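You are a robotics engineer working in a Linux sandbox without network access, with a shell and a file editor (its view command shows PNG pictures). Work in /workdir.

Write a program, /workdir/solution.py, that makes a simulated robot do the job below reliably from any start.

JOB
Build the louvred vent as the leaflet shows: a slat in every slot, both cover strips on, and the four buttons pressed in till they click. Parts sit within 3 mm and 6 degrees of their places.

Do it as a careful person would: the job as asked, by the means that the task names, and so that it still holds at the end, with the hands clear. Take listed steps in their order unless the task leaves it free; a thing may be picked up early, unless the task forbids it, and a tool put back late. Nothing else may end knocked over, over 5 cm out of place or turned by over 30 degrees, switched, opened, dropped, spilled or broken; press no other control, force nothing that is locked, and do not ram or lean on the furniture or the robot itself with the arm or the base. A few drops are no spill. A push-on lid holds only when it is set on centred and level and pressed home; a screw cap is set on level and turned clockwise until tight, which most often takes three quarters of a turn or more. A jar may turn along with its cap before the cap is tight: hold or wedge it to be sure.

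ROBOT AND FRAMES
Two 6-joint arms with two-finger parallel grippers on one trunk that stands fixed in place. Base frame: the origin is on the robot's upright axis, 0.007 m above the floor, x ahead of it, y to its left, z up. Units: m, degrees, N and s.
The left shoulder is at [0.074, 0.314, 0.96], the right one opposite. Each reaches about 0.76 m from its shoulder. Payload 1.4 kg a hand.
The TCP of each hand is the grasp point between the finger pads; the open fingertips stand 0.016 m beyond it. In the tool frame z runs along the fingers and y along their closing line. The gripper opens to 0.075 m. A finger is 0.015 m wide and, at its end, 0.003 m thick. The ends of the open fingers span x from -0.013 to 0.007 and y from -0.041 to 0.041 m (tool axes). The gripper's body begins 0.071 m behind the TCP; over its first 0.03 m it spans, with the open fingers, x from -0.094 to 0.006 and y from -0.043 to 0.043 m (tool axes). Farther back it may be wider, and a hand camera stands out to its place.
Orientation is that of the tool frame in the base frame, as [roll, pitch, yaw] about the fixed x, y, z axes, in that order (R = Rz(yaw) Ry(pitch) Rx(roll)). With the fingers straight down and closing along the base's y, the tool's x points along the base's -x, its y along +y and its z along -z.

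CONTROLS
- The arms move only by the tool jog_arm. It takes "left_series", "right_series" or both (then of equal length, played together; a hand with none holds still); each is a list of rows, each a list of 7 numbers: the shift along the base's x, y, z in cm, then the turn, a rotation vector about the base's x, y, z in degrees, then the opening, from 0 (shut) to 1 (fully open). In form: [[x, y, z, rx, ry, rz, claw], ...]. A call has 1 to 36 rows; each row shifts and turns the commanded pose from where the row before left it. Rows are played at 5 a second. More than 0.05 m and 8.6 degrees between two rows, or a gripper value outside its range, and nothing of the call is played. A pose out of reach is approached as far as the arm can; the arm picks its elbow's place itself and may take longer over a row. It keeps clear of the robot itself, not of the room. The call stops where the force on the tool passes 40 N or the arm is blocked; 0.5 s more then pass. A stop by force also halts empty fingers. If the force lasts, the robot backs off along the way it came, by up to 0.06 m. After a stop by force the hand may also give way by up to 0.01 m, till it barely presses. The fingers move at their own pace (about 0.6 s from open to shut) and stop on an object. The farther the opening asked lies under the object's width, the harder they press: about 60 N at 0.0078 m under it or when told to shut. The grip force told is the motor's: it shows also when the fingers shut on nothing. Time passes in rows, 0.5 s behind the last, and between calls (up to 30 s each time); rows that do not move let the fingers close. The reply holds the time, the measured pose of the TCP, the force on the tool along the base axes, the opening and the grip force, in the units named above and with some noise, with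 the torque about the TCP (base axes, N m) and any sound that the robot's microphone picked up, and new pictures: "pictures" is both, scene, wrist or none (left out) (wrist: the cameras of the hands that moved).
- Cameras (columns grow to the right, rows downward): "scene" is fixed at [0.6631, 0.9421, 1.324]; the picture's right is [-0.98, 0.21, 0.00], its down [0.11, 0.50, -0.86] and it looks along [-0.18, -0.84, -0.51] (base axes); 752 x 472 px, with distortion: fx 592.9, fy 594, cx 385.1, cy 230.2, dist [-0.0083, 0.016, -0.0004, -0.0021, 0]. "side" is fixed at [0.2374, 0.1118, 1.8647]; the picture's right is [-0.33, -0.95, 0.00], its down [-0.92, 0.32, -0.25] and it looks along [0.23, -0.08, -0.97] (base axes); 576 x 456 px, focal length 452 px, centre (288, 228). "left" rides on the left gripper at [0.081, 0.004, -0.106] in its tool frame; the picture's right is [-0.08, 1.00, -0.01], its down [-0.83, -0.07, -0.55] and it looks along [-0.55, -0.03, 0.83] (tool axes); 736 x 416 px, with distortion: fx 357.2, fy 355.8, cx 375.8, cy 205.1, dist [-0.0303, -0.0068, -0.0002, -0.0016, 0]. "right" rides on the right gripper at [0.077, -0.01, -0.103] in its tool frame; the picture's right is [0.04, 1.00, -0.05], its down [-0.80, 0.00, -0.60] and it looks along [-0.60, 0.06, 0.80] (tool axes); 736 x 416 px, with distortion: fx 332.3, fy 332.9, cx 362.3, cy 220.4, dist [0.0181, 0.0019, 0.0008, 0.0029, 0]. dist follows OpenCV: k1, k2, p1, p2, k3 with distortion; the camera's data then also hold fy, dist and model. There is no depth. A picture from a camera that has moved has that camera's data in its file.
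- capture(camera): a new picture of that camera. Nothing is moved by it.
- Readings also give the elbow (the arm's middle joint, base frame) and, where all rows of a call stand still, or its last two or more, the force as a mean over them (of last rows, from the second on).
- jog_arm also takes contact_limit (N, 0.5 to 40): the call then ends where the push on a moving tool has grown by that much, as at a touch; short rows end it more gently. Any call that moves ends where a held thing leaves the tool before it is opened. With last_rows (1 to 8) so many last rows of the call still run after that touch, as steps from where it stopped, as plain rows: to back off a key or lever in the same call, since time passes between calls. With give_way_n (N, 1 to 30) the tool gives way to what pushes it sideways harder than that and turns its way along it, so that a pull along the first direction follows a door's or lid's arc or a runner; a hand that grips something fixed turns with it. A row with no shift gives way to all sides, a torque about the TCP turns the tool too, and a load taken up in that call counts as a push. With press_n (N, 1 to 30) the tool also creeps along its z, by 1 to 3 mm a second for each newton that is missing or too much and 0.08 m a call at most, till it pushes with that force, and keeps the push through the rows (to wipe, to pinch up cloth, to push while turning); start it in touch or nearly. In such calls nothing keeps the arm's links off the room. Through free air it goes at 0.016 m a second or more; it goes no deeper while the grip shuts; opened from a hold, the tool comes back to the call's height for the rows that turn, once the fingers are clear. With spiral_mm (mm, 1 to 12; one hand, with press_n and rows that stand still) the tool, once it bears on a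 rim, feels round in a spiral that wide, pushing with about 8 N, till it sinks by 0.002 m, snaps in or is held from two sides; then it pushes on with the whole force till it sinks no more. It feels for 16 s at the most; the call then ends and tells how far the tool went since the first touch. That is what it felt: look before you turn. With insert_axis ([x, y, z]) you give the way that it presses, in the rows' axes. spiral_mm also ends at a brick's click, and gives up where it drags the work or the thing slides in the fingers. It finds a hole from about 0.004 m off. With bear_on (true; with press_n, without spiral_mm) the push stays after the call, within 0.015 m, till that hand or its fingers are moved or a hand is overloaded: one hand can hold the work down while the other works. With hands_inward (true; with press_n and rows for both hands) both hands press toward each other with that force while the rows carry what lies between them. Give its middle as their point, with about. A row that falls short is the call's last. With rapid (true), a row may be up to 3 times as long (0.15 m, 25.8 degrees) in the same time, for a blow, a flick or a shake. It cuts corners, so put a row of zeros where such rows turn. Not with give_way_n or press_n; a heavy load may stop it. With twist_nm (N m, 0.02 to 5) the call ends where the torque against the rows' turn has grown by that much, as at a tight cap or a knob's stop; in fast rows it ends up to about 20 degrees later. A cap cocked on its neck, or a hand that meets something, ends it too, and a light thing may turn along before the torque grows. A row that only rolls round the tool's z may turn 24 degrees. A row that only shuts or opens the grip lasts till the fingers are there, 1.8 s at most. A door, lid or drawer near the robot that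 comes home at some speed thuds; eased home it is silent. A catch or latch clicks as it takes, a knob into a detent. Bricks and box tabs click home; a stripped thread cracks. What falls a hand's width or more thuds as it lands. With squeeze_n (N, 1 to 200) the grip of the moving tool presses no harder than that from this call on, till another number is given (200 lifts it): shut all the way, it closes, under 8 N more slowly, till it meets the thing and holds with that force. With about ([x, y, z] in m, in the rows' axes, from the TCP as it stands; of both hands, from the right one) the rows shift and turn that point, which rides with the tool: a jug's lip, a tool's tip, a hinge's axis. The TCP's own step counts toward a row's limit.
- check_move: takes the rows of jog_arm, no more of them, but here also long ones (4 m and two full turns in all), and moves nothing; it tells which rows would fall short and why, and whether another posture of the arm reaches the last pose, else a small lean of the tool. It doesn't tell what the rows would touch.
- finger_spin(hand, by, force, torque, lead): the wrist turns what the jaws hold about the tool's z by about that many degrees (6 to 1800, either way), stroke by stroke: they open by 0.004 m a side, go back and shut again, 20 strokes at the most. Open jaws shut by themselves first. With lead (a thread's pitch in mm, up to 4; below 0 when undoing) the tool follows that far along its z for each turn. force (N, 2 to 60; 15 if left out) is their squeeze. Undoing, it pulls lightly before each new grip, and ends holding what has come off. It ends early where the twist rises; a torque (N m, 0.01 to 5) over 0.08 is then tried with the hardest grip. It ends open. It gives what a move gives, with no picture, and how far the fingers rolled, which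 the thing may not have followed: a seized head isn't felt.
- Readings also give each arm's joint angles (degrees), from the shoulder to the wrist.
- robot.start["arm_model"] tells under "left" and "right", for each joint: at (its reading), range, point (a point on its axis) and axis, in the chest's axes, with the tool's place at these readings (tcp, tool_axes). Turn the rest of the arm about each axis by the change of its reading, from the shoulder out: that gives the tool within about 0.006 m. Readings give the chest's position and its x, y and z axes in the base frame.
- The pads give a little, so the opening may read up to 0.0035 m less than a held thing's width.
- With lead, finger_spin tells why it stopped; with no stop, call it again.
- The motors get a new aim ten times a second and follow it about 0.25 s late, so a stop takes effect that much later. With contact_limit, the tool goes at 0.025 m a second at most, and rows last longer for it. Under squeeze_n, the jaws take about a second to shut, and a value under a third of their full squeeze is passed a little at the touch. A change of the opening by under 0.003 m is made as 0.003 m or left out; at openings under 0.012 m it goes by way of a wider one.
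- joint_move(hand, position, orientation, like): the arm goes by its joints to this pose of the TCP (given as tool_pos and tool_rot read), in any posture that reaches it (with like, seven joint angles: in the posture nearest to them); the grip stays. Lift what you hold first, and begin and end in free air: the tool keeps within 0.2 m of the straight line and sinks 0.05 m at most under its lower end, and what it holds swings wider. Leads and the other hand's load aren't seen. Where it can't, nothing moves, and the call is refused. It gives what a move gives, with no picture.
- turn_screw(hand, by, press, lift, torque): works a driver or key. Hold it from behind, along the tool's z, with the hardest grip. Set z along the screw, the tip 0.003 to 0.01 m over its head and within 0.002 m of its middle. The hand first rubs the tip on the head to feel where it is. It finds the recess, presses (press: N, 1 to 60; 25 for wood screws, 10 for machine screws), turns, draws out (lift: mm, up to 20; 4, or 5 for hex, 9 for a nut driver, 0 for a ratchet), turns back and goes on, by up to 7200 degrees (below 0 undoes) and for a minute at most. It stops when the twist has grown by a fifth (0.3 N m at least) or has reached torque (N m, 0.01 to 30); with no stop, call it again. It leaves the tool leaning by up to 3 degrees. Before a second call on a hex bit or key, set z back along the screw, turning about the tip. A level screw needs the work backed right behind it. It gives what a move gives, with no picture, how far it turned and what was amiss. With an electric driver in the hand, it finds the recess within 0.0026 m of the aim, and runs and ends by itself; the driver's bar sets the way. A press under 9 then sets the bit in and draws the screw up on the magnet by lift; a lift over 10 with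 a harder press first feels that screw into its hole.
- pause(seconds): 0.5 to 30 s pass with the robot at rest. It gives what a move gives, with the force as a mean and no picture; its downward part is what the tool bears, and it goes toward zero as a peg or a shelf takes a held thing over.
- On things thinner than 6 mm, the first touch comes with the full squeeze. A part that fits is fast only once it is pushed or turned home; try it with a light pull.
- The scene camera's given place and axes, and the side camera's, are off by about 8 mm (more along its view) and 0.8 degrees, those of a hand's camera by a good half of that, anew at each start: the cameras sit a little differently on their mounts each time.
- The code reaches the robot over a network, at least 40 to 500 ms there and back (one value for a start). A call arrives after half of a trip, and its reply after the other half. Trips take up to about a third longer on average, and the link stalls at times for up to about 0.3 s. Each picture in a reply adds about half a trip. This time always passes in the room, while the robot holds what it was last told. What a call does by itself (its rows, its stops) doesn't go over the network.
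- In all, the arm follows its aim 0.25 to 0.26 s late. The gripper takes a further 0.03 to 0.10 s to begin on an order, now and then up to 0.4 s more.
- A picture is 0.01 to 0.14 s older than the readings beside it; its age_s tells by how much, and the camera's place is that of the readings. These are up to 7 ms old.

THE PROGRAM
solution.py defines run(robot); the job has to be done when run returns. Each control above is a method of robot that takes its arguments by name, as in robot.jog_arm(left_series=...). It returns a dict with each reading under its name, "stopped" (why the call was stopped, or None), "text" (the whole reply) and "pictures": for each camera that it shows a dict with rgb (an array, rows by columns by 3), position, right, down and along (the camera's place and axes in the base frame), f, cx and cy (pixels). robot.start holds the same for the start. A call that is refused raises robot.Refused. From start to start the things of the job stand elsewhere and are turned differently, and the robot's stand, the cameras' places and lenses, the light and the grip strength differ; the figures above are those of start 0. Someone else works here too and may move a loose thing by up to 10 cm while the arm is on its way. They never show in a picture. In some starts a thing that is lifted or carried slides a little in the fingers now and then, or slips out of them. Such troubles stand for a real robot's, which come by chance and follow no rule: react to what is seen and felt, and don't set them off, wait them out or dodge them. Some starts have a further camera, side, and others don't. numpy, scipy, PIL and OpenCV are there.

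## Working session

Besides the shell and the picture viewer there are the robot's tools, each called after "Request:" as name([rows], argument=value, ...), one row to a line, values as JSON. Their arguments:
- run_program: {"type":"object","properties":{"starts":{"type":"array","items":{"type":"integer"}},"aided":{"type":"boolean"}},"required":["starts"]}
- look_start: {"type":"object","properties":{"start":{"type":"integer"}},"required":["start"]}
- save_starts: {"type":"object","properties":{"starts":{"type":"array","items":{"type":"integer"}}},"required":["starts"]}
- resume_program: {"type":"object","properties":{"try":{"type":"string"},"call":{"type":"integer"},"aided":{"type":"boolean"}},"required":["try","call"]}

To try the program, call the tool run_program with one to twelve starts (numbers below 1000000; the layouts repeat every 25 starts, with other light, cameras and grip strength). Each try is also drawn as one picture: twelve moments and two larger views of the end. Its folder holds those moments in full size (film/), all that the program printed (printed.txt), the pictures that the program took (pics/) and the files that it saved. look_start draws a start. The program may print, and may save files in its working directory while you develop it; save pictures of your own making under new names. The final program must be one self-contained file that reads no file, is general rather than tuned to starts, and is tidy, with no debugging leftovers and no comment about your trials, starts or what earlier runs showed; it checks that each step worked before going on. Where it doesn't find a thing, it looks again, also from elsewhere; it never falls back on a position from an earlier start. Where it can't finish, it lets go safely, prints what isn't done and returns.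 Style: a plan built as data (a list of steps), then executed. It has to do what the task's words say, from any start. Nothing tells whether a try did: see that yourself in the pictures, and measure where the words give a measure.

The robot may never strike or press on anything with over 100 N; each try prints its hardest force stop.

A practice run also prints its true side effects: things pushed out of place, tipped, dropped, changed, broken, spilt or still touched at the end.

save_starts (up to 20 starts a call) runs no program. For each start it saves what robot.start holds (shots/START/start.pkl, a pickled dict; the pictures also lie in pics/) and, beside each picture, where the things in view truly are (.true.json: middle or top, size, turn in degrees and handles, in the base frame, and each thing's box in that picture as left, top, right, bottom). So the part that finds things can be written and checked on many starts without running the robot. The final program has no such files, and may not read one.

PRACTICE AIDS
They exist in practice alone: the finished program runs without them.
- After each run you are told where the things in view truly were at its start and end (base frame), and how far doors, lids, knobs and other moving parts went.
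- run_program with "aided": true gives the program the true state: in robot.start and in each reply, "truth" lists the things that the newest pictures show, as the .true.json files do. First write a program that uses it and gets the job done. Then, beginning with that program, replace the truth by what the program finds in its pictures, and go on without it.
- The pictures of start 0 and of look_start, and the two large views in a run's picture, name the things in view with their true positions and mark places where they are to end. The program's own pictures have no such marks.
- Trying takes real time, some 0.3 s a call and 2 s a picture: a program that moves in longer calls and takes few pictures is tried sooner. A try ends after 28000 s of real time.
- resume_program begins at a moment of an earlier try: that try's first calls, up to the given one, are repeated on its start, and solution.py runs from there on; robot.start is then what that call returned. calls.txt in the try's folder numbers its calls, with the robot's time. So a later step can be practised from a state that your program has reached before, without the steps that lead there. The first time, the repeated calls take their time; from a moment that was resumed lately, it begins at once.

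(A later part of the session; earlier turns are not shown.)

```bash
cd /workdir && cat dev/src/g_cell.py dev/src/h_survey.py
```

```text
# ---------------------------------------------------------------- the work cell

class Setback(Exception):
    """A step did not work out; it may be tried again."""


class Part(Body):
    """A loose part. Its place may be unknown; its seat is where it was seen fitted."""

    def __init__(self, kind, place, known=True):
        super().__init__(kind.shape, place)
        self.kind, self.known, self.seat = kind, known, None


def between_pads(grip):
    """A held part's pose on the tool once the pads have centred and squared it."""
    normal = grip[:3, np.abs(grip[1, :3]).argmax()]
    normal = normal * np.sign(normal[1])
    touch = FINGERTIP * MM
    touch = touch - normal * ((touch - grip[:3, 3]) @ normal)
    return pose(touch * [1, 0, 1]) @ pose(rotation=rot(np.cross(normal, Y))) @ pose(-touch) @ grip


class Cell:
    """The robot, the jig and the parts. All poses are true ones, in the jig's axes."""

    def __init__(self, robot):
        self.robot = robot
        self.hands = self.left, self.right = [Hand(name, robot.start) for name in ("left", "right")]
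        self.calibration = Calibration(self.hands)
        self.fixtures = [Body(FRAME), Body(JIG)]
        self.parts = ([Part(SLATS, place) for place in RACK_PLACES]
                      + [Part(STRIPS, pose(STRIP_STORE), known=False) for _ in STRIP_PLACES]
                      + [Part(BUTTONS, place) for place in BLOCK_PLACES])
        self.clicks = 0

    def other(self, hand):
        return self.right if hand is self.left else self.left

    def tool(self, hand):
        return self.calibration.tool(hand)

    def shoulder(self, hand):
        return carry(inv(self.calibration.jig), hand.points[0])

    def joints_for(self, hand, tool, near=None):
        """The joints that come nearest to a pose."""
        joints, miss = self.calibration.joints_for(hand, tool, 0.5 * DEG, near)
        if miss > 0.025:
            raise Setback(f"a pose is out of the {hand.name} hand's reach")
        return joints

    def reaches(self, hand, *tools, margin=4 * DEG):
        return all(self.calibration.joints_for(hand, tool, margin)[1] < 1e-4 for tool in tools)

    def filled(self, seat):
        return any(part.seat is seat for part in self.parts)

    def bodies(self, without=()):
        return self.fixtures + [part for part in self.parts if part.known and part not in without]

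    def obstacles(self, hand, without=()):
        other = self.other(hand)
        return self.bodies((hand.part, *without)) + gripper(self.tool(other), other.gap) + [Body(BACKDROP)]

    def moving(self, hand, tool, gap=None):
        load = [Body(hand.part.shape, tool @ hand.grip)] if hand.part else []
        return gripper(tool, hand.gap if gap is None else gap) + load

    def has_room(self, tool, gap, part):
        """Whether the fingers fit there, with the part between them, and the palm keeps clear of everything."""
        *fingers, palm = gripper(tool, gap)
        leeway = 0.005 if part in (self.left.part, self.right.part) else 0.0
        return (clearance(fingers, self.bodies([part])) > -0.002 - leeway
                and clearance([palm], self.bodies([part] if leeway else [])) > 0.004 - leeway)

    # ------------------------------------------------------------ moving

    def take_in(self, reply):
        for hand in self.hands:
            hand.read(reply)
            if hand.part:
                hand.part.place = self.tool(hand) @ hand.grip
        self.clicks += len(re.findall("heard:.*(snap|click)", reply["text"]))
        return reply

    def send(self, hand, rows):
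        """Plays rows; raises if they were cut short or a held part has gone."""
        for first in range(0, len(rows), 36):
            series = {hand.name + "_series": rows[first:first + 36]}
            reply = self.take_in(self.robot.jog_arm(pictures="none", **series))
            if reply["stopped"] or "out of reach" in reply["text"]:
                hand.aim, hand.adrift = hand.joints, True
                self.take_in(self.robot.pause(seconds=0.5))
                self.check_grips()
                raise Setback(f"the {hand.name} hand was stopped: {reply['stopped']}")
            self.check_grips()

    def check_grips(self):
        for hand in self.hands:
            if hand.part and hand.gap < 0.3 * hand.width:
                part, hand.part, hand.aim = hand.part, None, hand.joints
                part.known, hand.adrift = self.other(hand).part is part, True
                raise Setback(f"a {part.kind.name} slipped out of the {hand.name} hand")

    def anchor(self, hand):
        """Gives the arm an absolute command, so that its aim is known exactly."""
        aim, tool = hand.joints, hand.forward(hand.joints)
        self.take_in(self.robot.joint_move(
            hand=hand.name, position=tool[:3, 3].tolist(), like=np.degrees(np.insert(aim, 2, 0)).tolist(),
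            orientation=Rotation.from_matrix(tool[:3, :3]).as_euler("xyz", degrees=True).tolist()))
        hand.aim, hand.adrift = aim, False

    def push_offset(self, hand, joints, force, point):
        """How far past its place each joint must be aimed for a point of the tool to push with this force."""
        tool, jacobian = hand.jacobian(joints)
        force = self.calibration.jig[:3, :3] @ force
        return jacobian.T @ np.r_[force, np.cross(tool[:3, :3] @ point, force)] / STIFFNESS

    def lead(self, hand, *stages, pace=0.15, rest=1):
        """Leads the tool through stages: a pose, or a pose, a force to push with and where on the tool."""
        aims, joints = [], hand.joints
        for stage in stages:
            tool, *push = stage if isinstance(stage, tuple) else (stage,)
            before, joints = joints, self.joints_for(hand, tool, joints)
            aims.append(hand.aim_for(joints, before) + (self.push_offset(hand, joints, *push) if push else 0))
        self.send(hand, [row for aim in aims for row in hand.rows_to(aim, pace)] + hand.still(rest))

    def miss(self, hand, tool, points, scale):
        """The worst distance of these points of the tool from where they should be."""
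        return np.linalg.norm((carry(self.tool(hand), points) - carry(tool, points)) * scale, axis=1).max()

    def settle(self, hand, tool, tolerance, points=((0, 0, 0),), scale=(1, 1, 1), tries=7):
        """Corrects the pose until the joints' friction leaves it close enough."""
        for attempt in range(tries):
            if self.miss(hand, tool, points, scale) < tolerance * (1 + 0.6 * attempt / tries):
                return
            short = self.joints_for(hand, tool, hand.joints) - hand.joints
            hand.trim = np.clip(hand.trim + 0.35 * short, -0.5 * DEG, 0.5 * DEG)
            self.lead(hand, tool)

    def relax(self, hand):
        """Takes all push off the tool."""
        self.send(hand, hand.rows_to(hand.joints, 0.5) + hand.still())

    def room_along(self, hand, route):
        """The least clearance on the way through these postures, less what is wanted away from its two ends."""
        obstacles, worst = self.obstacles(hand), 1.0
        ends = [self.calibration.tool(hand, route[i]) for i in (0, -1)]
        rooms = [min(clearance(self.moving(hand, end), obstacles), 0.005) - 0.003 for end in ends]
        for a, b in zip(route, route[1:]):
            for share in np.linspace(0, 1, 3 + int(np.abs(b - a).max() / (3 * DEG)))[1:]:
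                tool = self.calibration.tool(hand, a + (b - a) * share)
                wanted = min(room + 0.25 * np.linalg.norm((tool - end)[:3, 3]) for room, end in zip(rooms, ends))
                worst = min(worst, clearance(self.moving(hand, tool), obstacles) - min(wanted, 0.02))
        return worst

    def best_route(self, hand, tool):
        """The room on a way to a pose that rises and draws back as far as needed, and that way's postures."""
        goal, here = self.joints_for(hand, tool), self.tool(hand)
        routes = []
        for steps in ((0, 0), (0, 1), (1, 0), (1, 1), (0, 2), (2, 0), (2, 2), (1, 3), (3, 1), (3, 3), (4, 4)):
            route = [hand.joints, goal]
            for n, end in zip(steps, (here, tool)):
                back = unit((self.shoulder(hand) - end[:3, 3]) * [1, 1, 0])
                via = pose(Z * 0.04 * min(n, 3) + back * 0.012 * n * (n - 1)) @ end
                route[-1:-1] = [self.calibration.joints_for(hand, via, 2 * DEG)[0]] if n else []
            routes.append((self.room_along(hand, route), route))
            if routes[-1][0] > 0:
                break
        return max(routes, key=lambda entry: entry[0])

    def travel(self, hand, tool, gap=None, may_ask_way=True):
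        """Goes to a pose through free air; if the other hand is in the way, that one is parked first."""
        room, route = self.best_route(hand, tool)
        if room < -0.003 and may_ask_way:
            self.park(self.other(hand), may_ask_way=False)
            room, route = self.best_route(hand, tool)
        if room < -0.015:
            raise Setback(f"the {hand.name} hand has no free way")
        if gap is not None:
            hand.claw = gap / FULL_GAP
        hand.trim = hand.trim / 2
        route[-1] = hand.aim_for(route[-1], route[-2])
        self.send(hand, [row for joints in route[1:] for row in hand.rows_to(joints, 0.8)] + hand.still())
        if hand.adrift and clearance(self.moving(hand, self.tool(hand)), self.obstacles(hand)) > 0.02:
            self.anchor(hand)

    def go_by_readings(self, hand, tool):
        """Goes straight to a pose in the base frame; for high poses, while the jig's place isn't known."""
        joints, _ = hand.solve(tool, hand.posture_toward(tool[:3, 3]), hand.limits + [[3 * DEG], [-3 * DEG]])
        hand.claw = 1.0
        self.send(hand, hand.rows_to(joints, 0.8) + hand.still())
        if hand.adrift:
            self.anchor(hand)

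    def park(self, hand, may_ask_way=True):
        """Draws a hand back, high and to its own side."""
        tool = pose((0.3, 0.4 * hand.side, 0.98), pointing(0, 8))
        if not self.calibration.knows(hand):
            self.go_by_readings(hand, tool)
        elif np.linalg.norm(hand.reading[:3, 3] - tool[:3, 3]) > 0.06:
            self.travel(hand, inv(self.calibration.jig) @ tool, may_ask_way=may_ask_way)

    def shift(self, hand, *vectors, pace=0.3):
        """Moves the tool along straight legs, as far as the arm reaches."""
        here, joints, rows = self.tool(hand), hand.joints, []
        for total in np.cumsum(vectors, axis=0):
            before, joints = joints, self.calibration.joints_for(hand, pose(total) @ here, 0.5 * DEG, joints)[0]
            rows += hand.rows_to(hand.aim_for(joints, before), pace)
        self.send(hand, rows)

    def set_gap(self, hand, gap):
        hand.claw = min(1.0, gap / FULL_GAP)
        self.send(hand, hand.still(2))

    def grip(self, hand, part):
        """Shuts the fingers on a part and checks that it is between them."""
        grip, opened = inv(self.tool(hand)) @ part.place, hand.gap
        width = part.kind.size[np.abs(grip[1, :3]).argmax()]
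        self.set_gap(hand, 0.0)
        if not width - 0.0045 < hand.gap < width + 0.002:
            self.set_gap(hand, opened)
            return False
        hand.part, hand.width, hand.grip = part, width, between_pads(inv(self.tool(hand)) @ part.place)
        return True

    def release(self, hand, spare):
        hand.part = None
        self.set_gap(hand, hand.width + spare)

    # ------------------------------------------------------------ seeing

    def view(self, hand):
        picture = self.robot.capture(camera=hand.name)["pictures"][hand.name]
        place, covariance = self.calibration.expect(hand)
        screens = [Body(body.shape, inv(place) @ body.place)
                   for each in self.hands for body in gripper(self.tool(each), each.gap)]
        view = View(picture, hand.palette, place, covariance, screens)
        view.hand = hand
        return view

    def measure(self, views, part=None, doubt=None, tries=1):
        """Fits fresh views, and a part within its doubt; gives the share of the part's edges that was found."""
        if part:
            part.covariance = doubt
        unsure = max(np.trace(view.covariance[:3, :3]) for view in views) > (3 * MM) ** 2
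        reaches = (28, 10, 6, 3) if unsure else (20, 10, 5, 3) if tries > 5 else (12, 6, 3)
        fit = best_fit(views, self.bodies(), reaches, 6 if unsure else tries, plenty=0.6)
        for view in views:
            counts, shares = np.array([fit.support(body, view) for body in self.fixtures]).T
            if counts.sum() > 250 and counts @ shares > 0.45 * counts.sum():
                self.calibration.add(view.hand, view.place, fit.uncertainty(view))
                view.palette.learn(view, [body for body in self.bodies() if fit.support(body, view)[1] > 0.2])
        if part:
            part.covariance = None
            for hand in self.hands:
                if hand.part is part:
                    hand.grip = inv(self.tool(hand)) @ part.place
            count, share = fit.support(part)
            return share * min(1.0, count / 12)

    def look(self, hand):
        view = self.view(hand)
        self.measure([view])
        return view

    def sight(self, hands, part, doubt):
        """Looks for a part near where it should be, more widely if need be; tells whether it is there."""
        expected, best = part.place, (0.0, part.place)
        for scale, tries in ((1, 4), (3, 16)):
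            part.place = expected
            share = self.measure([self.view(hand) for hand in hands], part, doubt * scale ** 2, tries)
            best = max(best, (share - 0.03 * (scale - 1), part.place), key=lambda entry: entry[0])
            if share > 0.45:
                break
        part.place = best[1] if best[0] > 0.3 else expected
        for hand in self.hands:
            if hand.part is part:
                hand.grip = inv(self.tool(hand)) @ part.place
        return best[0] > 0.3

    def vantage(self, hand, points, yaw, pitch, distance):
        """A free pose, near the wished one, from which the hand's camera sees these points."""
        middle, camera = np.mean(points, axis=0), hand.camera_on_tool()
        obstacles, best = self.obstacles(hand), (-1e9, None)
        changes = itertools.product((0, -20, 20, -40, 40, -65, 65), (0, -12, 12, -24, 24), (0, 0.04, 0.09, 0.15))
        for cost, change in sorted((np.linalg.norm(np.divide(c, (50, 30, 0.08))), c) for c in changes):
            if -cost < best[0]:
                break
            turn = pointing(yaw + change[0], pitch + change[1])
            tool = pose(middle - turn @ (camera[:3, 3] + SIGHT * (distance + change[2])), turn)
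            if not self.reaches(hand, tool) or clearance(self.moving(hand, tool, FULL_GAP), obstacles) < 0.025:
                continue
            eye = tool @ camera
            rays = np.asarray(points) - eye[:3, 3]
            local = rays @ eye[:3, :3]
            depth = cast(obstacles + gripper(tool, FULL_GAP), eye[:3, 3], unit(rays))[0]
            framed = np.all(np.abs(local[:, :2]) < local[:, 2:] * FIELD, axis=1)
            seen = framed & (depth > np.linalg.norm(rays, axis=1) - 4 * MM)
            best = max(best, (-cost - 6 * np.mean(~seen), tool), key=lambda entry: entry[0])
        if best[1] is None:
            raise Setback(f"the {hand.name} hand has no place to look from")
        return best[1]

    def watch(self, hand, points, yaw, pitch, distance):
        """Brings a free hand's camera to bear on some points; its yaw counts toward the other arm."""
        self.travel(hand, self.vantage(hand, points, -yaw * hand.side, pitch, distance), gap=FULL_GAP)


# ---------------------------------------------------------------- finding the jig

def sight_jig(cell, hand):
    """Finds the jig in an overview, knowing nothing of its place."""
    for x, y, yaw in ((0.37, 0.17, -10), (0.36, 0.08, 0), (0.35, 0.24, -25), (0.4, 0.0, -15)):
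        cell.go_by_readings(hand, pose((x, y * hand.side, 0.97), pointing(yaw * hand.side, 5)))
        view = cell.view(hand)
        view.screens = gripper(inv(hand.camera_on_tool()), hand.gap)
        view.place = told = cell.calibration.jig @ view.place
        view.covariance, found = spread(15, 3), []
        for guess in guess_jig(view):
            view.place = inv(guess) @ told
            fit = best_fit([view], cell.bodies(), (32, 24, 8, 4), 2)
            count, share = fit.support()
            found.append((share * min(1, count / 600), view.place, fit.uncertainty(view)))
        support, view.place, covariance = max(found, key=lambda entry: entry[0])
        if support > 0.5:
            cell.calibration.add(hand, view.place, covariance)
            hand.palette.learn(view, cell.bodies())
            return
    raise Setback(f"the {hand.name} camera doesn't show the jig")


def survey(cell):
    """Finds the jig with each hand, then looks at it from several sides to learn the arms' errors."""
    for hand in (cell.left, cell.right):
        cell.park(cell.other(hand))
        if not cell.calibration.knows(hand):
            sight_jig(cell, hand)
        for y, yaw, pitch, distance in ((0.12, 15, 10, 0.3), (0.03, 60, 20, 0.27), (0.02, 90, 30, 0.22),
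                                        (0.24, -15, 15, 0.24), (0.15, 0, 30, 0.22)):
            cell.watch(hand, [(0, y * hand.side, 0.05)], yaw, pitch, distance)
            cell.look(hand)
```

```bash
cd /workdir && cat dev/src/h_take.py dev/src/i_slats.py
```

```text
# ---------------------------------------------------------------- finding, taking and pressing parts

SEAT_TOLERANCE = 2.2 * MM


def sweep(cell, spot):
    """Views of a spot's surroundings from several sides, by the hand on that side."""
    hand = cell.left if spot[1] > 0.05 else cell.right
    marks = np.array(spot) + [(x, y, 0) for x in (-0.1, 0, 0.1) for y in (-0.05, 0.05)]
    cell.park(cell.other(hand))
    views = []
    for yaw, pitch, distance in ((0, 0, 0.3), (75, 10, 0.28), (-50, 10, 0.28)):
        cell.watch(hand, marks, yaw, pitch, distance)
        views.append(cell.look(hand))
        views[-1].covariance = spread(0.5, 0.1)
    return views


def recognise(cell, part, views):
    """Searches the views for a part; on success its place is known again."""
    found, last = [], part.place
    free = [(0.0, seat) for seat in part.kind.seats if not cell.filled(seat)]
    for score, place in guess_places(views, cell.bodies(), part.kind) + free[:1]:
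        part.place, part.covariance = place, spread(6, 4)
        count, share = best_fit(views, cell.bodies() + [part], (20, 10, 5, 3), 3, plenty=0.6).support(part)
        found.append((share * min(1, count / 60) + 0.05 * score, part.place))
        if found[-1][0] > 0.68:
            break
    merit, place = max(found, key=lambda entry: entry[0])
    part.known, part.covariance = merit > 0.45, None
    part.place = place if part.known else last


def find_lost(cell):
    """Looks for all parts whose places are unknown: where they were last, then all over the board."""
    lost, views = [part for part in cell.parts if not part.known], []
    if not lost:
        return
    last = np.clip(lost[0].place[:3, 3], (-0.08, -0.33, 0.02), (0.06, 0.33, 0.02))
    for spot in (last, (0, 0, 0.03), (-0.03, -0.24, 0.01), (-0.03, 0.24, 0.01), (-0.1, -0.1, 0), (-0.1, 0.1, 0)):
        views += sweep(cell, spot)
        for part in lost:
            if not part.known:
                recognise(cell, part, views)
        if all(part.known for part in lost):
            return
    raise Setback(f"a {next(part for part in lost if not part.known).kind.name} is not to be seen")


def next_loose(cell, kind, seat):
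    """The part of this kind to fit next: the loose one nearest to the seat."""
    for hand in cell.hands:
        if hand.part and hand.part.kind is kind:
            return hand.part
    find_lost(cell)
    loose = [part for part in cell.parts if part.kind is kind and part.seat is None]
    return min(loose, key=lambda part: np.linalg.norm((part.place - seat)[:3, 3]))


def take(cell, hand, part, grasp, gap, out=Z):
    """Looks at a part from close by, grips it and draws it out along one of its own axes."""
    if clearance(gripper(part.place @ grasp, FULL_GAP), gripper(cell.tool(cell.other(hand)), FULL_GAP), 0.1) < 0.1:
        cell.park(cell.other(hand))
    cell.travel(hand, part.place @ pose(out * 0.045) @ grasp, gap)
    if not cell.sight([hand], part, spread(1.5, 0.7)):
        part.known = False
        raise Setback(f"a {part.kind.name} is not where it was")
    tool, way = part.place @ grasp, part.place[:3, :3] @ out
    cell.lead(hand, pose(way * 0.025) @ tool, tool, pace=0.3)
    cell.settle(hand, tool, 1.6 * MM, tries=4)
    held = cell.grip(hand, part)
    cell.shift(hand, way * 0.025, Z * 0.025)
    if not held:
        raise Setback(f"the fingers missed the {part.kind.name}")


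def check_seat(cell, hands, part, seat, doubt):
    """Looks whether a part that was let go lies in its seat; gives how far it is off."""
    part.place = seat
    if not cell.sight(hands, part, doubt):
        part.known = False
        raise Setback(f"the {part.kind.name} is not in its place")
    return part.kind.apart(part.place, seat)


def press_on(cell, point, forces):
    """Pushes straight down on a point with shut fingertips, harder and harder, until something clicks."""
    for pitch, hand in itertools.product(range(10, 50, 4), cell.hands):
        reach = point - cell.shoulder(hand)
        turn = pointing(np.arctan2(reach[1], reach[0]) / DEG, pitch)
        tool = pose(point - turn @ FINGERTIP * MM, turn)
        if cell.reaches(hand, tool, pose(Z * 0.03) @ tool):
            break
    else:
        raise Setback("no hand reaches the place to press on")
    cell.park(cell.other(hand))
    cell.travel(hand, pose(Z * 0.03) @ tool, gap=0.0)
    cell.look(hand)
    cell.lead(hand, pose(Z * 0.003) @ tool)
    cell.settle(hand, pose(Z * 0.003) @ tool, 0.9 * MM, [FINGERTIP * MM], (1, 1, 0.4))
    clicked = push_down(cell, hand, tool, FINGERTIP * MM, forces)
    cell.shift(hand, Z * 0.04)
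    cell.set_gap(hand, 0.04)
    return hand, clicked


def push_down(cell, hand, tool, point, forces):
    """Pushes down with one force after another until a click is heard, then eases off."""
    heard = cell.clicks
    for force in forces:
        cell.lead(hand, (tool, -Z * force, point), pace=0.3, rest=3)
        if cell.clicks > heard:
            break
    cell.lead(hand, tool, pace=0.4)
    return cell.clicks > heard


def circling(radius):
    return [radius * np.array([np.cos(a), np.sin(a)]) for a in np.arange(7) * np.pi / 3]


# ---------------------------------------------------------------- slats
# A slat's own axes: x along it, y through its faces, z toward the edge by which it is held.

SLAT_CORNERS = np.array([(x, 0, z) for x in (-1, 1) for z in (-1, 1)]) * SLAT_SIZE / 2 * MM


def edge_grasp(lean, along, depth=16):
    """The tool's pose on a slat held by its faces at a long edge, leaning along it."""
    turn = pointing(0, lean)
    return pose((np.array([along, 0, SLAT_SIZE[2] / 2 - depth]) - turn @ FINGERTIP) * MM, turn)


def width_grasp(lean, along):
    """The tool's pose on a slat that lies flat and is held across its width."""
    turn = rot(-X * np.pi / 2) @ pointing(0, lean)
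    return pose((np.array([along, -SLAT_SIZE[1] / 2, 0]) - turn @ FINGERTIP) * MM, turn)


def held_doubt(hand):
    """How a held part may have slid and turned between the pads."""
    axes = hand.part.place[:3, :3] @ hand.grip[:3, :3].T
    return spread(np.array([2.5, 1.0, 2.5]), np.array([1.0, 2.5, 1.0]), axes)


def fetch_slat(cell, slat):
    """Lifts a slat: by its edge where it stands or leans, else across its width."""
    grasps = [(edge_grasp(lean, along, depth), 0.024, Z)
              for depth in (16, 10) for along in (-20, -45, 15) for lean in (22, 28, 34, 41, 12, 0)]
    grasps += [(width_grasp(lean, along), 0.056, Y) for along in (32, -48) for lean in (20, 28, 36, 44, 10, 0)]
    for (grasp, gap, out), hand, turn in itertools.product(grasps, cell.hands, HALF_TURNS):
        place = slat.place @ turn
        tool, hover = place @ grasp, place @ pose(out * 0.045) @ grasp
        if (place[:3, :3] @ out)[2] > 0.45 and cell.reaches(hand, tool, hover) and cell.has_room(tool, gap, slat):
            slat.place = place
            return take(cell, hand, slat, grasp, gap, out)
    raise Setback("no hand can take the slat as it lies")


def slat_stage(slot, far_up, along, off_wall, tilt):
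    """A slat's pose with its far lower corner so far (mm) from its home, and its near end raised by tilt."""
    corner = SLAT_CORNERS[2]
    return slot @ pose(corner + np.array([along, off_wall, far_up]) * MM, rot(Y * tilt * DEG)) @ pose(-corner)


def fits_slot(cell, grasp, slot, margin):
    """Whether the right hand can insert a slat that it holds so."""
    tip = carry(grasp, FINGERTIP * MM)
    tools = [slat_stage(slot, *stage) @ grasp for stage in ((54, 0, 7, 3), (18, 0, 0, 0))]
    return (abs(grasp[1, 1]) > 0.9 and grasp[2, 2] < 0 and abs(tip[0]) < 0.045 and tip[2] > -0.004
            and cell.reaches(cell.right, *tools, margin=margin))


def plan_meeting(cell, giver, slot):
    """The taker's grasp, the slat's place in the air, and the half turn from the giver's axes to the taker's."""
    taker = cell.other(giver)
    middle = carry(inv(cell.calibration.jig), (0.53, 0.02, 0.75)) * [1, 1, 0] + Z * 0.18
    for along, margin, lean in itertools.product((-8, -25, 10, -38), (20, 12, 5), (22, 27, 32, 37, 42)):
        grasp = edge_grasp(lean, along)
        if taker is cell.right and not fits_slot(cell, grasp, slot, margin * DEG):
            continue
        turns = [turn for turn in HALF_TURNS
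                 if clearance(gripper(turn @ grasp, 0.03), gripper(inv(giver.grip), giver.gap)) > 0.003]
        for ahead, yaw, roll, turn in itertools.product((0, 0.05), (0, 20, -20), (90, 65, 115), turns):
            place = pose(middle + (X + Z) * ahead, rot(Z * yaw * DEG) @ rot(-X * taker.side * roll * DEG))
            held = place @ turn @ inv(giver.grip)
            if (cell.reaches(giver, held) and cell.reaches(taker, place @ grasp, place @ pose(Z * 0.07) @ grasp)
                    and clearance(gripper(held, FULL_GAP) + gripper(place @ grasp, FULL_GAP),
                                  cell.bodies([giver.part])) > 0.02):
                return grasp, place, turn
    raise Setback("the hands cannot pass the slat")


def hand_over(cell, giver, slot):
    """The other hand takes the slat in the air, by a long edge."""
    taker, slat = cell.other(giver), giver.part
    grasp, meeting, turn = plan_meeting(cell, giver, slot)
    giver.grip, slat.place = giver.grip @ turn, slat.place @ turn
    waiting = meeting @ pose(Z * 0.07) @ grasp
    if clearance(gripper(waiting, FULL_GAP), cell.moving(giver, cell.tool(giver)), 0.05) < 0.05:
        cell.park(giver)
    cell.travel(taker, waiting, gap=0.06)
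    cell.travel(giver, meeting @ inv(giver.grip))
    cell.lead(taker, slat.place @ pose(Z * 0.04) @ grasp, pace=0.4)
    if not cell.sight(cell.hands, slat, held_doubt(giver)):
        raise Setback(f"the slat in the {giver.name} hand was not made out")
    tool = slat.place @ grasp
    taker.claw = 0.03 / FULL_GAP
    cell.lead(taker, slat.place @ pose(Z * 0.025) @ grasp, tool, pace=0.3)
    cell.settle(taker, tool, 1.5 * MM, tries=3)
    if not cell.grip(taker, slat):
        cell.shift(taker, slat.place[:3, 2] * 0.05)
        raise Setback(f"the {taker.name} hand missed the slat")
    cell.release(giver, 0.025)
    out = -cell.tool(giver)[:3, 2]
    out = unit(out - slat.place[:3, 0] * (out @ slat.place[:3, 0]))
    cell.shift(giver, out * 0.035, (Y * giver.side + Z * 0.4) * 0.06, pace=0.6)


def insert_slat(cell, slot):
    """Dips the far corner into its slot, slides it against the slot's end, then swings the near end in."""
    hand, slat = cell.right, cell.right.part
    stop = 30 if slot is SLOT_PLACES[0] else 18     # at the first slot the end rail is in the fingers' way

    def stage(far_up, along, off_wall, tilt, push=(0, 0, 0)):
        place = slat_stage(slot, far_up, along, off_wall, tilt)
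        return place @ inv(hand.grip), slot[:3, :3] @ push, carry(hand.grip, SLAT_CORNERS[2])

    cell.travel(hand, stage(62, -2.3, 14, 3)[0])
    marks = np.r_[carry(slat.place, SLAT_CORNERS), carry(slot, SLAT_CORNERS[[1, 3]] + [0, 0.02, 0.01])]
    cell.watch(cell.left, marks, 70, 18, 0.22)
    if not cell.sight(cell.hands, slat, held_doubt(hand)):
        raise Setback("the slat in the right hand was not made out")
    if not fits_slot(cell, inv(hand.grip), slot, 0.0):
        raise Setback("the slat has slid in the fingers")
    hover = stage(50.5, -2.3, 5.2, 3)
    cell.lead(hand, hover)
    cell.settle(hand, hover[0], 1.1 * MM, carry(hand.grip, SLAT_CORNERS[[0, 2]]), (1, 0.7, 0.5))
    cell.lead(hand, stage(43, -2.3, -0.6, 3), stage(41, 1.5, -0.8, 3, (1.2, 0, 0)),
              stage(35, 1.0, -0.8, 1.5, (1.2, 0, 0)), stage(stop, 0.5, -0.3, 0.3), pace=0.08)
    for sway in (1, -1, 1, -1, None):
        heights = carry(inv(slot) @ slat.place, SLAT_CORNERS[[0, 2]])[:, 2] / MM + SLAT_SIZE[2] / 2
        if heights.max() < stop + 4.5:
            break
        if sway is None:
            cell.shift(hand, -SLOT_DOWN * 0.012, Z * 0.015)
            raise Setback("the slat did not enter its slot")
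        cell.lead(hand, stage(heights[1] - 2, 0, 0, 0, (1.5 * sway, 0.5 * sway, -1.5)), stage(stop, 0, 0, 0), pace=0.08)
    cell.relax(hand)
    cell.release(hand, 0.008)
    cell.shift(hand, -SLOT_DOWN * 0.025, Z * 0.03)


def fit_slat(cell, slot):
    slat = next_loose(cell, SLATS, slot)
    hands, doubt = cell.hands, spread(np.array([0.5, 0.4, 6]), np.array([0.7, 1, 0.2]), slot[:3, :3])
    if SLATS.apart(slat.place, slot) > 12 * MM:
        if not (cell.left.part or cell.right.part):
            fetch_slat(cell, slat)
        if cell.right.part and not fits_slot(cell, inv(cell.right.grip), slot, 0.0):
            hand_over(cell, cell.right, slot)
        if cell.left.part:
            hand_over(cell, cell.left, slot)
        insert_slat(cell, slot)
    else:
        ends = carry(slat.place, [(x, 0, 0.02 * np.sign(slat.place[2, 2])) for x in (-0.04, 0.04)])
        hands = [press_on(cell, ends[ends[:, 2].argmax()], (2, 5))[0]]
    if check_seat(cell, hands, slat, slot, doubt) > SEAT_TOLERANCE:
        raise Setback("the slat is not home")
    slat.seat = slat.place = slot
```

```bash
cd /workdir && cat dev/src/j_strips.py dev/src/k_buttons.py dev/src/z_plan.py; cat dev/hook.py dev/lib.py dev/ed.py dev/log.sh dev/build.py
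```

```text
# ---------------------------------------------------------------- cover strips
# A strip's own axes: x across it, y along it, z up through its holes.

PIN_HOLES = np.array([(0, y, -STRIP_SIZE[2] / 2) for y in (-PIN_Y, PIN_Y)]) * MM
STRIP_GAP = 0.043


def flat_grasp(lean, along):
    """The tool's pose on a strip held across its width, leaning along it."""
    turn = pointing(90, lean)
    return pose((np.array([0, along, -STRIP_SIZE[2] / 2]) - turn @ FINGERTIP) * MM, turn)


def strip_stage(seat, tilt, up, aside=(0, 0)):
    """A strip's pose with its holes so far (mm) over the frame and its far edge raised by tilt."""
    pivot = Z * STRIP_SIZE[2] / 2 * MM
    return pose(seat[:3, 3] - pivot + np.r_[aside, up] * MM, rot(-Y * tilt * DEG) @ seat[:3, :3]) @ pose(pivot)


def lowest_stage(tilt):
    """How high the holes still are (mm) when the lower edge of a tilted strip meets the frame."""
    return STRIP_SIZE[0] / 2 * np.sin(tilt * DEG) + 0.5


def laying(cell, hand, strip, grasp, seat, margin):
    """The least tilt, and the seat's way round, with which the hand can lay a strip held so; or None."""
    for tilt, turned in itertools.product((0, 7, 12, 16, 20, 24, 28, 32, 36), (seat, seat @ HALF_TURNS[3])):
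        tools = [strip_stage(turned, tilt, up) @ grasp for up in (lowest_stage(tilt), 26)]
        if cell.reaches(hand, *tools, margin=margin) and cell.has_room(tools[0], 0.038, strip):
            return tilt, turned


def taking(cell, hand, strip, grasp):
    """The strip's place, turned so that the hand can take it with this grasp; or None."""
    for place in (strip.place @ turn for turn in HALF_TURNS):
        tool = place @ grasp
        if place[2, 2] > 0.5 and cell.reaches(hand, tool, pose(Z * 0.045) @ tool) and cell.has_room(tool, STRIP_GAP, strip):
            return place


def fetch_strip(cell, strip, seat):
    """Lifts a strip with the hand and the grasp that can lay it flattest."""
    choices = []
    for hand, along, lean in itertools.product(cell.hands, (-35, -65, -90, -110), (20, 27, 33, 39)):
        grasp = flat_grasp(lean, along)
        place = taking(cell, hand, strip, grasp)
        way = None if place is None else laying(cell, hand, strip, grasp, seat, 5 * DEG)
        if way:
            choices.append((way[0] - 0.12 * along + 0.05 * lean, hand, grasp, place))
    if not choices:
        raise Setback("no hand can bring the strip to its place")
    _, hand, grasp, strip.place = min(choices, key=lambda entry: entry[0])
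    take(cell, hand, strip, grasp, STRIP_GAP)


def lay_strip(cell, hand, seat):
    """Lowers the held strip over its pins, feeling round for them if it lands on their tips."""
    strip, other = hand.part, cell.other(hand)

    def stage(up, aside=(0, 0), push=0.0):
        return strip_stage(turned, tilt, up, aside) @ inv(hand.grip), -Z * push, hand.grip[:3, 3]

    def way():
        found = (laying(cell, hand, strip, inv(hand.grip), seat, 3 * DEG)
                 or laying(cell, hand, strip, inv(hand.grip), seat, 0.5 * DEG))
        if not found:
            raise Setback("the strip has slid in the fingers")
        return found

    cell.park(other)
    tilt, turned = way()
    cell.travel(hand, stage(24)[0])
    marks = carry(seat, [(0, y * other.side, z) for y in (0.02, 0.055, 0.09, 0.13) for z in (0.006, 0.03)])
    cell.watch(other, marks, 45, 15, 0.2)
    if not cell.sight(cell.hands, strip, held_doubt(hand)):
        raise Setback("the strip in the hand was not made out")
    tilt, turned = way()
    low = lowest_stage(tilt)
    cell.lead(hand, stage(13))
    cell.settle(hand, stage(13)[0], 1.0 * MM, carry(hand.grip, PIN_HOLES), (1, 1, 0.4))
    cell.lead(hand, stage(8), stage(low, push=0.7), pace=0.08)
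    for radius in (1.5, 2.5, 3.5, None):
        if carry(strip.place, PIN_HOLES)[:, 2].max() / MM - FRAME_TOP < max(low + 1.5, 5):
            break
        if radius is None:
            cell.shift(hand, Z * 0.02)
            raise Setback("the strip did not go over its pins")
        cell.lead(hand, *(stage(low, aside, 0.5) for aside in circling(radius)), stage(low, push=0.7), pace=0.08)
    cell.relax(hand)
    cell.release(hand, 0.01)
    cell.shift(hand, Z * 0.015, Z * 0.03)


def fit_strip(cell, seat):
    strip, hands = next_loose(cell, STRIPS, seat), cell.hands
    held = cell.left.part or cell.right.part
    if held or np.linalg.norm((strip.place - seat)[:2, 3]) > 2 * MM or STRIPS.apart(strip.place, seat) > 8 * MM:
        if not held:
            fetch_strip(cell, strip, seat)
        lay_strip(cell, cell.left if cell.left.part else cell.right, seat)
    else:
        for y in (-0.035, 0.035):
            hands = [press_on(cell, carry(seat, (0, y, 0.005)), (3, 6))[0]]
    if check_seat(cell, hands, strip, seat, spread(1.5, np.array([0.7, 2, 0.7]))) > SEAT_TOLERANCE:
        raise Setback("the strip is not home")
    strip.seat = strip.place = seat


# ---------------------------------------------------------------- buttons
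# A button's own axes: z up along its stem, from the underside of its head.

GRIPPED_PUSHES = (3, 8, 12, 16)     # beyond these the pads slide on the head
FINGERTIP_PUSHES = (3, 9, 15, 19, 23, 26, 29)
BUTTON_GAP = 0.03


def head_grasp(pitch):
    """The tool's pose on a button's head, the fingertips just clear of what the head rests on."""
    turn = pointing(0, pitch)
    return pose((np.array([-1.5, 0, 2.5]) - turn @ FINGERTIP) * MM, turn)


def facing(cell, hand, button, place, grasp, margin):
    """A button's place, turned about its stem so that the hand can hold it there; None if it can't."""
    reach = place[:3, 3] - cell.shoulder(hand)
    heading = np.arctan2(reach[1], reach[0]) - np.arctan2(place[1, 0], place[0, 0])
    for turn in (0, -12, 12, -25, 25, -40, 40):
        turned = place @ pose(rotation=rot(Z * (heading + turn * DEG)))
        tool = turned @ grasp
        if cell.reaches(hand, tool, pose(Z * 0.03) @ tool, margin=margin) and cell.has_room(tool, BUTTON_GAP, button):
            return turned


def fetch_button(cell, button, hole, margins=(22, 14, 8, 4)):
    """Lifts a button with the steepest grasp in which one hand also reaches the hole; False if none does."""
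    for margin, pitch, hand in itertools.product(margins, (12, 18, 24, 29, 33, 37, 40, 43, 46, 48), cell.hands):
        grasp = head_grasp(pitch)
        if facing(cell, hand, button, hole, grasp, margin * DEG) is not None:
            place = facing(cell, hand, button, button.place, grasp, 4 * DEG)
            if place is not None:
                button.place = place
                take(cell, hand, button, grasp, BUTTON_GAP)
                return True
    return False


def enter_button(cell, hand, hole):
    """Lowers the held button's stem into a hole, feeling round for it if it lands on the rim."""
    button = hand.part

    def stage(up, aside=(0, 0), push=0.0):
        return pose(np.r_[aside, up] * MM) @ turned @ inv(hand.grip), -Z * push, hand.grip[:3, 3]

    turned = facing(cell, hand, button, hole, inv(hand.grip), 0.0)
    if turned is None:
        raise Setback("the button has slid in the fingers")
    cell.park(cell.other(hand))
    cell.travel(hand, stage(30)[0])
    if not cell.sight([hand], button, held_doubt(hand) / 2):
        raise Setback("the button in the hand was not made out")
    hover = stage(BUTTON_STEM + 3)
    cell.lead(hand, hover)
    cell.settle(hand, hover[0], 1.0 * MM, carry(hand.grip, [-Z * BUTTON_STEM * MM]), (1, 1, 0.4))
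    cell.lead(hand, stage(17), stage(10, push=0.7), pace=0.08)
    for radius in (1.5, 3.0, 4.0, None):
        if button.place[2, 3] - hole[2, 3] < 14 * MM:
            return stage(0)[0]
        if radius is None:
            cell.shift(hand, Z * 0.025)
            raise Setback("the button did not enter its hole")
        cell.lead(hand, *(stage(14, aside, 0.5) for aside in circling(radius)), stage(10, push=0.7), pace=0.08)


def set_button(cell, hole, pushes):
    """Puts the held button into a hole, pushes on it and lets go; tells whether it clicked."""
    hand = cell.left if cell.left.part else cell.right
    button = hand.part
    tool = enter_button(cell, hand, hole)
    clicked = bool(pushes) and push_down(cell, hand, tool, hand.grip[:3, 3], pushes)
    cell.relax(hand)
    cell.release(hand, 0.012)
    cell.shift(hand, Z * 0.015, Z * 0.03)
    check_seat(cell, [hand], button, hole, spread(np.array([0.3, 0.3, 2.5]), 0.1))
    return clicked


def fit_button(cell, seat):
    button = next_loose(cell, BUTTONS, seat)
    held, clicked = cell.left.part or cell.right.part, False
    if held or np.linalg.norm((button.place - seat)[:2, 3]) > 2 * MM or BUTTONS.apart(button.place, seat) > 12 * MM:
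        if not held and not fetch_button(cell, button, seat, (22, 14)):
            relay = next(hole for hole in BUTTON_PLACES[2:] if not cell.filled(hole))
            if not fetch_button(cell, button, relay):
                raise Setback("no hand can take the button as it lies")
            set_button(cell, relay, ())
            if not fetch_button(cell, button, seat):
                raise Setback("no hand can bring the button to its place")
        clicked = set_button(cell, seat, GRIPPED_PUSHES)
    if not clicked:
        hand, clicked = press_on(cell, seat[:3, 3] + Z * (BUTTON_TOP + 2) * MM, FINGERTIP_PUSHES)
        check_seat(cell, [hand], button, seat, spread(np.array([0.3, 0.3, 2.5]), 0.1))
    if not clicked:
        raise Setback("the button did not click")
    button.seat = button.place = seat


# ---------------------------------------------------------------- the plan

def clear_hands(cell):
    for hand in cell.hands:
        cell.park(hand)


Step = collections.namedtuple("Step", "name action seat")

PLAN = [
    Step("find the jig", survey, None),
    Step("find the strips", find_lost, None),
    *(Step(f"slat {k}", fit_slat, seat) for k, seat in enumerate(SLOT_PLACES, 1)),
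    *(Step(f"cover strip {k}", fit_strip, seat) for k, seat in enumerate(STRIP_PLACES, 1)),
    *(Step(f"button {k}", fit_button, seat) for k, seat in enumerate(BUTTON_PLACES, 1)),
    Step("clear the hands", clear_hands, None),
]
TRIES = 4


def carry_out(cell, plan):
    """Works on the first step that isn't done, again and again; gives the steps that are left."""
    done, tries = set(), collections.Counter()
    while True:
        left = [step for step in plan if not (step.name in done if step.seat is None else cell.filled(step.seat))]
        if not left or tries[left[0].name] == TRIES:
            return left
        name, action, seat = left[0]
        tries[name] += 1
        try:
            action(cell) if seat is None else action(cell, seat)
            done.add(name)
        except (Setback, cell.robot.Refused) as trouble:
            print(f"{name}: {trouble}")


def run(robot):
    left = carry_out(Cell(robot), PLAN)
    print("Not done: " + ", ".join(step.name for step in left) if left else "The vent is built.")

# ======== DEV HOOK ========
import pickle,os,sys,time,traceback,copy
np.set_printoptions(suppress=True,linewidth=200,precision=2)
def show(t): return np.r_[t[:3]*1000,t[3:]/DEG].round(2)
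DEV=dict(n=0,calls=0,t=0,truth=None,log=open('dev.txt','w'))
def dlog(*a): print('[%d %.0fs]'%(DEV['calls'],DEV['t']),*a,file=DEV['log'],flush=True)
def draw(view,bodies,scale=1.0,gamma=.75):
    im=cv2.resize((255*np.clip(view.image/230,0,1)**gamma).astype('u1'),None,fx=scale,fy=scale,interpolation=cv2.INTER_CUBIC)
    e=Edges(view,bodies,3)
    if e.count:
        w=e.compare(bodies,1.0)[0]
        for p,x,o in zip(e.pixels,w,e.owner):
            cv2.circle(im,tuple(np.rint(((p+.5)*scale-.5)*8).astype(int)),6,((0,255,0) if o<2 else (0,255,255)) if x>.4 else (255,0,255),-1,cv2.LINE_AA,3)
    return im
class Spy:
    def __init__(s,r): s.r=r;s.start=r.start;s.Refused=r.Refused
    def __getattr__(s,k):
        f=getattr(s.r,k)
        def g(**a):
            try: r=f(**a)
            except s.Refused as e: dlog('REFUSED',k,e);raise
            DEV['calls']+=1;DEV['t']=r.get('time_s',DEV['t'])
            if r.get('truth'): DEV['truth']=r['truth']
            extra=[l for l in r['text'].split('\n') if not l.startswith(('left_','right_','chest','time','left joints','right joints','truth'))]
            if extra and k!='capture': dlog(k,extra)
            return r
        return g
def seat_index(p): return None if p.seat is None else [i for i,x in enumerate(p.kind.seats) if x is p.seat][0]
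def state_of(cell):
    return dict(hands=[{k:(cell.parts.index(v) if k=='part' and v else v.__dict__ if k=='palette' else v) for k,v in h.__dict__.items()} for h in cell.hands],
      cal={k:v for k,v in cell.calibration.__dict__.items() if k not in('hands','sightings')},
      sight=[(cell.hands.index(s[0]),)+s[1:] for s in cell.calibration.sightings],
      parts=[{k:(seat_index(p) if k=='seat' else v) for k,v in p.__dict__.items() if k not in('shape','kind')} for p in cell.parts],
      fixtures=[b.place for b in cell.fixtures],
      rest={k:v for k,v in cell.__dict__.items() if k not in('robot','hands','left','right','calibration','fixtures','parts')},calls=DEV['calls'])
def restore(cell,s):
    s=copy.deepcopy(s)
    for h,d in zip(cell.hands,s['hands']):
        pal=d.get('palette');h.__dict__.update({k:v for k,v in d.items() if k!='palette'});h.palette.__dict__.update(pal or {});h.part=None if d['part'] is None else cell.parts[d['part']]
    cell.calibration.__dict__.update(s['cal']);cell.calibration.sightings=[(cell.hands[x[0]],)+x[1:] for x in s['sight']]
    for p,d in zip(cell.parts,s['parts']): p.__dict__.update(d);p.seat=None if d.get('seat') is None else p.kind.seats[d['seat']]
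    for b,pl in zip(cell.fixtures,s.get('fixtures',[])): b.place=pl
    cell.__dict__.update(s['rest'])
_measure=Cell.measure
_best_fit=best_fit
def best_fit(*a,**k):
    DEV['fit']=_best_fit(*a,**k);return DEV['fit']
def measure(self,views,part=None,doubt=None,*a,**k):
    os.makedirs('o',exist_ok=True)
    before=[v.place for v in views];b=part and part.place
    DEV['n']+=1;n=DEV['n']
    if SAVE: pickle.dump(dict(state=state_of(self),views=[dict(hand=v.hand.name,picture=v.picture) for v in views],doubts={self.parts.index(part):doubt} if part else {}),open('o/%03d.pkl'%n,'wb'))
    r=_measure(self,views,part,doubt,*a,**k);fit=DEV['fit']
    for v,c0 in zip(views,before):
        c,s=fit.support(None,v);dlog(' look',n,v.hand.name,c,round(s,2),show(offset(v.place,c0)))
        cv2.imwrite('o/%03d%s.jpg'%(n,v.hand.name[0]),draw(v,fit.bodies)[...,::-1],[1,88])
    if part and part in fit.free: dlog('   ',part.kind.name,[(fit.support(part,v)[0],round(float(fit.support(part,v)[1]),2)) for v in views],'moved',show(offset(inv(b)@part.place,np.eye(4))),'sd',show(np.sqrt(np.diag(fit.uncertainty(part))))[:3])
    compare_truth(self)
    return r
def true_jig(tr):
    sl=[t for t in tr if 'slat' in t['name']];bt=[t for t in tr if 'button' in t['name']]
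    if len(sl)<7 or len(bt)<4: return None
    a=np.mean([t['centre'] for t in sl],0);b=np.mean([t['centre'] for t in bt],0)
    yaw=np.arctan2(-(a-b)[0],(a-b)[1])-np.arctan2(-10,630.5)
    return pose(a-rot(Z*yaw)@[0,.2782,.0268],rot(Z*yaw))
def compare_truth(cell):
    tr=DEV['truth'];DEV['truth']=None
    if not tr: return
    if DEV.get('J') is None: DEV['J']=true_jig(cell.robot.start.get('truth') or [])
    if DEV['J'] is None and not any(p.seat is not None for p in cell.parts): DEV['J']=true_jig(tr)
    if DEV['J'] is None: return
    J=inv(DEV['J']);told=DEV.setdefault('told',set())
    for t in tr:
        kind=[k for k in('slat','strip','button') if k in t['name']]
        if 'frame' in t['name']: c=carry(J,t['centre'])-[0,0,.0245];d=[np.linalg.norm(c)*3];kind=['frame']
        elif not kind: continue
        else: c=carry(J,t['centre']);d=[np.linalg.norm(carry(p.place,[0,0,-.0035 if kind[0]=='button' else 0])-c) for p in cell.parts if p.kind.name==kind[0] and p.known]
        key=(kind[0],*t['centre'])
        if d and min(d)>.006 and key not in told: told.add(key);dlog('    TRUTH',kind[0],(c*1000).round(),'yaw',t.get('yaw'),'tilt',t.get('tilt'),'off',round(min(d)*1000))
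Cell.measure=measure
_vinit=View.__init__
def vinit(self,picture,*a,**k): _vinit(self,picture,*a,**k);self.picture=picture
View.__init__=vinit
_lead=Cell.lead
def lead(self,hand,*stages,**k):
    q0=hand.joints;r=_lead(self,hand,*stages,**k);g=stages[-1][0] if isinstance(stages[-1],tuple) else stages[-1]
    pickle.dump(dict(h=hand.name,by=sys._getframe(1).f_code.co_name,q0=q0,q=hand.joints,aim=hand.aim,goal=self.joints_for(hand,g,hand.joints),n=len(stages),part=hand.part and hand.part.kind.name,t=DEV['t']),open('leads.pkl','ab'))
    dlog(' lead',hand.name[0],sys._getframe(1).f_code.co_name,'err',show(offset(self.tool(hand),g)).round(1),'gap',round(hand.gap*1000,1));return r
Cell.lead=lead
_grip=Cell.grip
def grip_(self,hand,part,*a,**k):
    r=_grip(self,hand,part,*a,**k);dlog(' grip',hand.name,r,round(hand.gap*1000,1));return r
Cell.grip=grip_
SAVE=True
def run(robot):
    cfg=eval(open('/workdir/dev/cfg.txt').read());robot=Spy(robot);plan=list(PLAN);t0=time.process_time()
    if 'arm_model' not in robot.start or cfg.get('resume'):
        now=robot.start;robot.start=pickle.load(open(cfg['resume']+'/start.pkl','rb'))
        cell=Cell(robot);s=pickle.load(open(cfg['resume']+'/'+cfg.get('ck','cp%d'%cfg['step'])+'.pkl','rb'));restore(cell,s);DEV['calls']=s['calls']
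        cell.take_in(now);first=cfg['step']
    else: cell=Cell(robot);first=0
    pickle.dump(robot.start,open('start.pkl','wb'))
    if cfg.get('extra'): exec(open('/workdir/dev/'+cfg['extra']).read(),globals());plan=list(PLAN)
    def wrap(i,step):
        def f(cell,*a):
            if not os.path.exists('cp%d.pkl'%i): pickle.dump(state_of(cell),open('cp%d.pkl'%i,'wb'))
            DEV['k']=DEV.get('k',0)+1;pickle.dump(state_of(cell),open('ck%d.pkl'%DEV['k'],'wb'))
            dlog('STEP',i,step.name,'ck',DEV['k'])
            try: return step.action(cell,*a)
            except Exception as e: dlog('TROUBLE',repr(e));raise
        return step._replace(action=f)
    plan=[wrap(i,x) for i,x in enumerate(plan)]
    plan=[x for i,x in enumerate(plan) if i<cfg.get('until',99) and (i>=first or x.seat is not None and not cfg.get('skip'))]
    try: left=carry_out(cell,plan);print('LEFT',[x.name for x in left]);dlog('LEFT',[x.name for x in left])
    finally:
        pickle.dump(state_of(cell),open('cp_end.pkl','wb'));dlog('END cpu',time.process_time()-t0)
import sys,pickle,glob,json,time,os
sys.path.insert(0,'/workdir/dev')
import build
open('/tmp/sol_%d.py'%os.getpid(),'w').write(build.text())
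exec(compile(build.text(),'/tmp/sol_%d.py'%os.getpid(),'exec'))
from mont import mont
from PIL import Image
np.set_printoptions(suppress=True,linewidth=200,precision=2)
def tool_of(r,h): return pose(r[h+'_tool_pos'],Rotation.from_euler('xyz',r[h+'_tool_rot'],degrees=True).as_matrix())
def show(t): return np.r_[t[:3]*1000,t[3:]/DEG].round(2)
def draw(view,bodies,scale=1.5,screens=True,dots=True,gamma=.75):
    im=cv2.resize((255*np.clip(view.image/230,0,1)**gamma).astype('u1'),None,fx=scale,fy=scale,interpolation=cv2.INTER_CUBIC)
    if screens and view.screens:
        g=np.stack(np.meshgrid(np.arange(0,view.size[0],5),np.arange(0,view.size[1],5)),-1).reshape(-1,2)
        m=view.trace([],view.rays(g))[1]
        for p in g[m==ROBOT]: im[int(p[1]*scale),int(p[0]*scale)]=(0,200,255)
    e=Edges(view,bodies,3)
    if e.count and dots:
        w=e.compare(bodies,1.0)[0]
        for p,x in zip(e.pixels,w):
            cv2.circle(im,tuple(np.rint(((p+.5)*scale-.5)*8).astype(int)),7,(0,255,0) if x>.4 else (255,0,255),-1,cv2.LINE_AA,3)
    return im
def things_of(st):
    tr=[t for f in sorted(glob.glob(f'/workdir/shots/{st}/pics/*.true.json')) for t in json.load(open(f))['things']]
    return list({(t['name'],tuple(t['centre'])):t for t in tr}.values())
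def jig_from(tr):
    sl=[t for t in tr if 'slat' in t['name']];bt=[t for t in tr if 'button' in t['name']]
    if len(sl)<7 or len(bt)<4: return None
    a=np.mean([t['centre'] for t in sl],0);b=np.mean([t['centre'] for t in bt],0)
    yaw=np.arctan2(-(a-b)[0],(a-b)[1])-np.arctan2(-10,630.5)
    return pose(a-rot(Z*yaw)@[0,.2782,.0268],rot(Z*yaw))
_h=open('/workdir/dev/hook.py').read()
import copy
exec(_h[_h.index('def seat_index'):_h.index('_measure=')])
class FakeRobot:
    class Refused(Exception): pass
    def __init__(s,start): s.start=start
_cells={}
def cell_at(run,name):
    """cell restored from a checkpoint ('cp8') or a look ('o/013'); returns cell, views, doubts"""
    if run not in _cells: _cells[run]=Cell(FakeRobot(pickle.load(open(f'/workdir/runs/{run}/start.pkl','rb'))))
    cell=_cells[run];d=pickle.load(open(f'/workdir/runs/{run}/{name}.pkl','rb'))
    restore(cell,d.get('state',d));views=[]
    for v in d.get('views',[]):
        cell.robot.capture=lambda camera:dict(pictures={camera:v['picture']})
        views.append(cell.view(getattr(cell,v['hand'])))
    return cell,views,{cell.parts[i]:c for i,c in d.get('doubts',{}).items()}
def records(path):
    f=open(path,'rb');out=[]
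    while True:
        try: out.append(pickle.load(f))
        except EOFError: return out
def sub(p,a,b,n=1):
    p='/workdir/dev/'+p if not p.startswith('/') else p
    s=open(p).read();assert a in s,(p,a);assert n==0 or s.count(a)==n,(p,s.count(a));open(p,'w').write(s.replace(a,b))
#!/bin/bash
# log.sh run from to : part of dev.txt
sed -n "/$2/,/${3:-END}/p" /workdir/runs/$1/dev.txt | grep -v "${4:-zzzz}" | sed 's/  */ /g; s/\[ /[/g; s/ \]/]/g' | cut -c1-150
import glob,sys
def text(extra=None):
    t=''.join(open(f).read() for f in sorted(glob.glob('/workdir/dev/src/*.py')))
    if extra:
        for e in extra: t+='\n'+open(e).read()
    return t
if __name__=='__main__':
    open('/workdir/solution.py','w').write(text(sys.argv[1:]))
```

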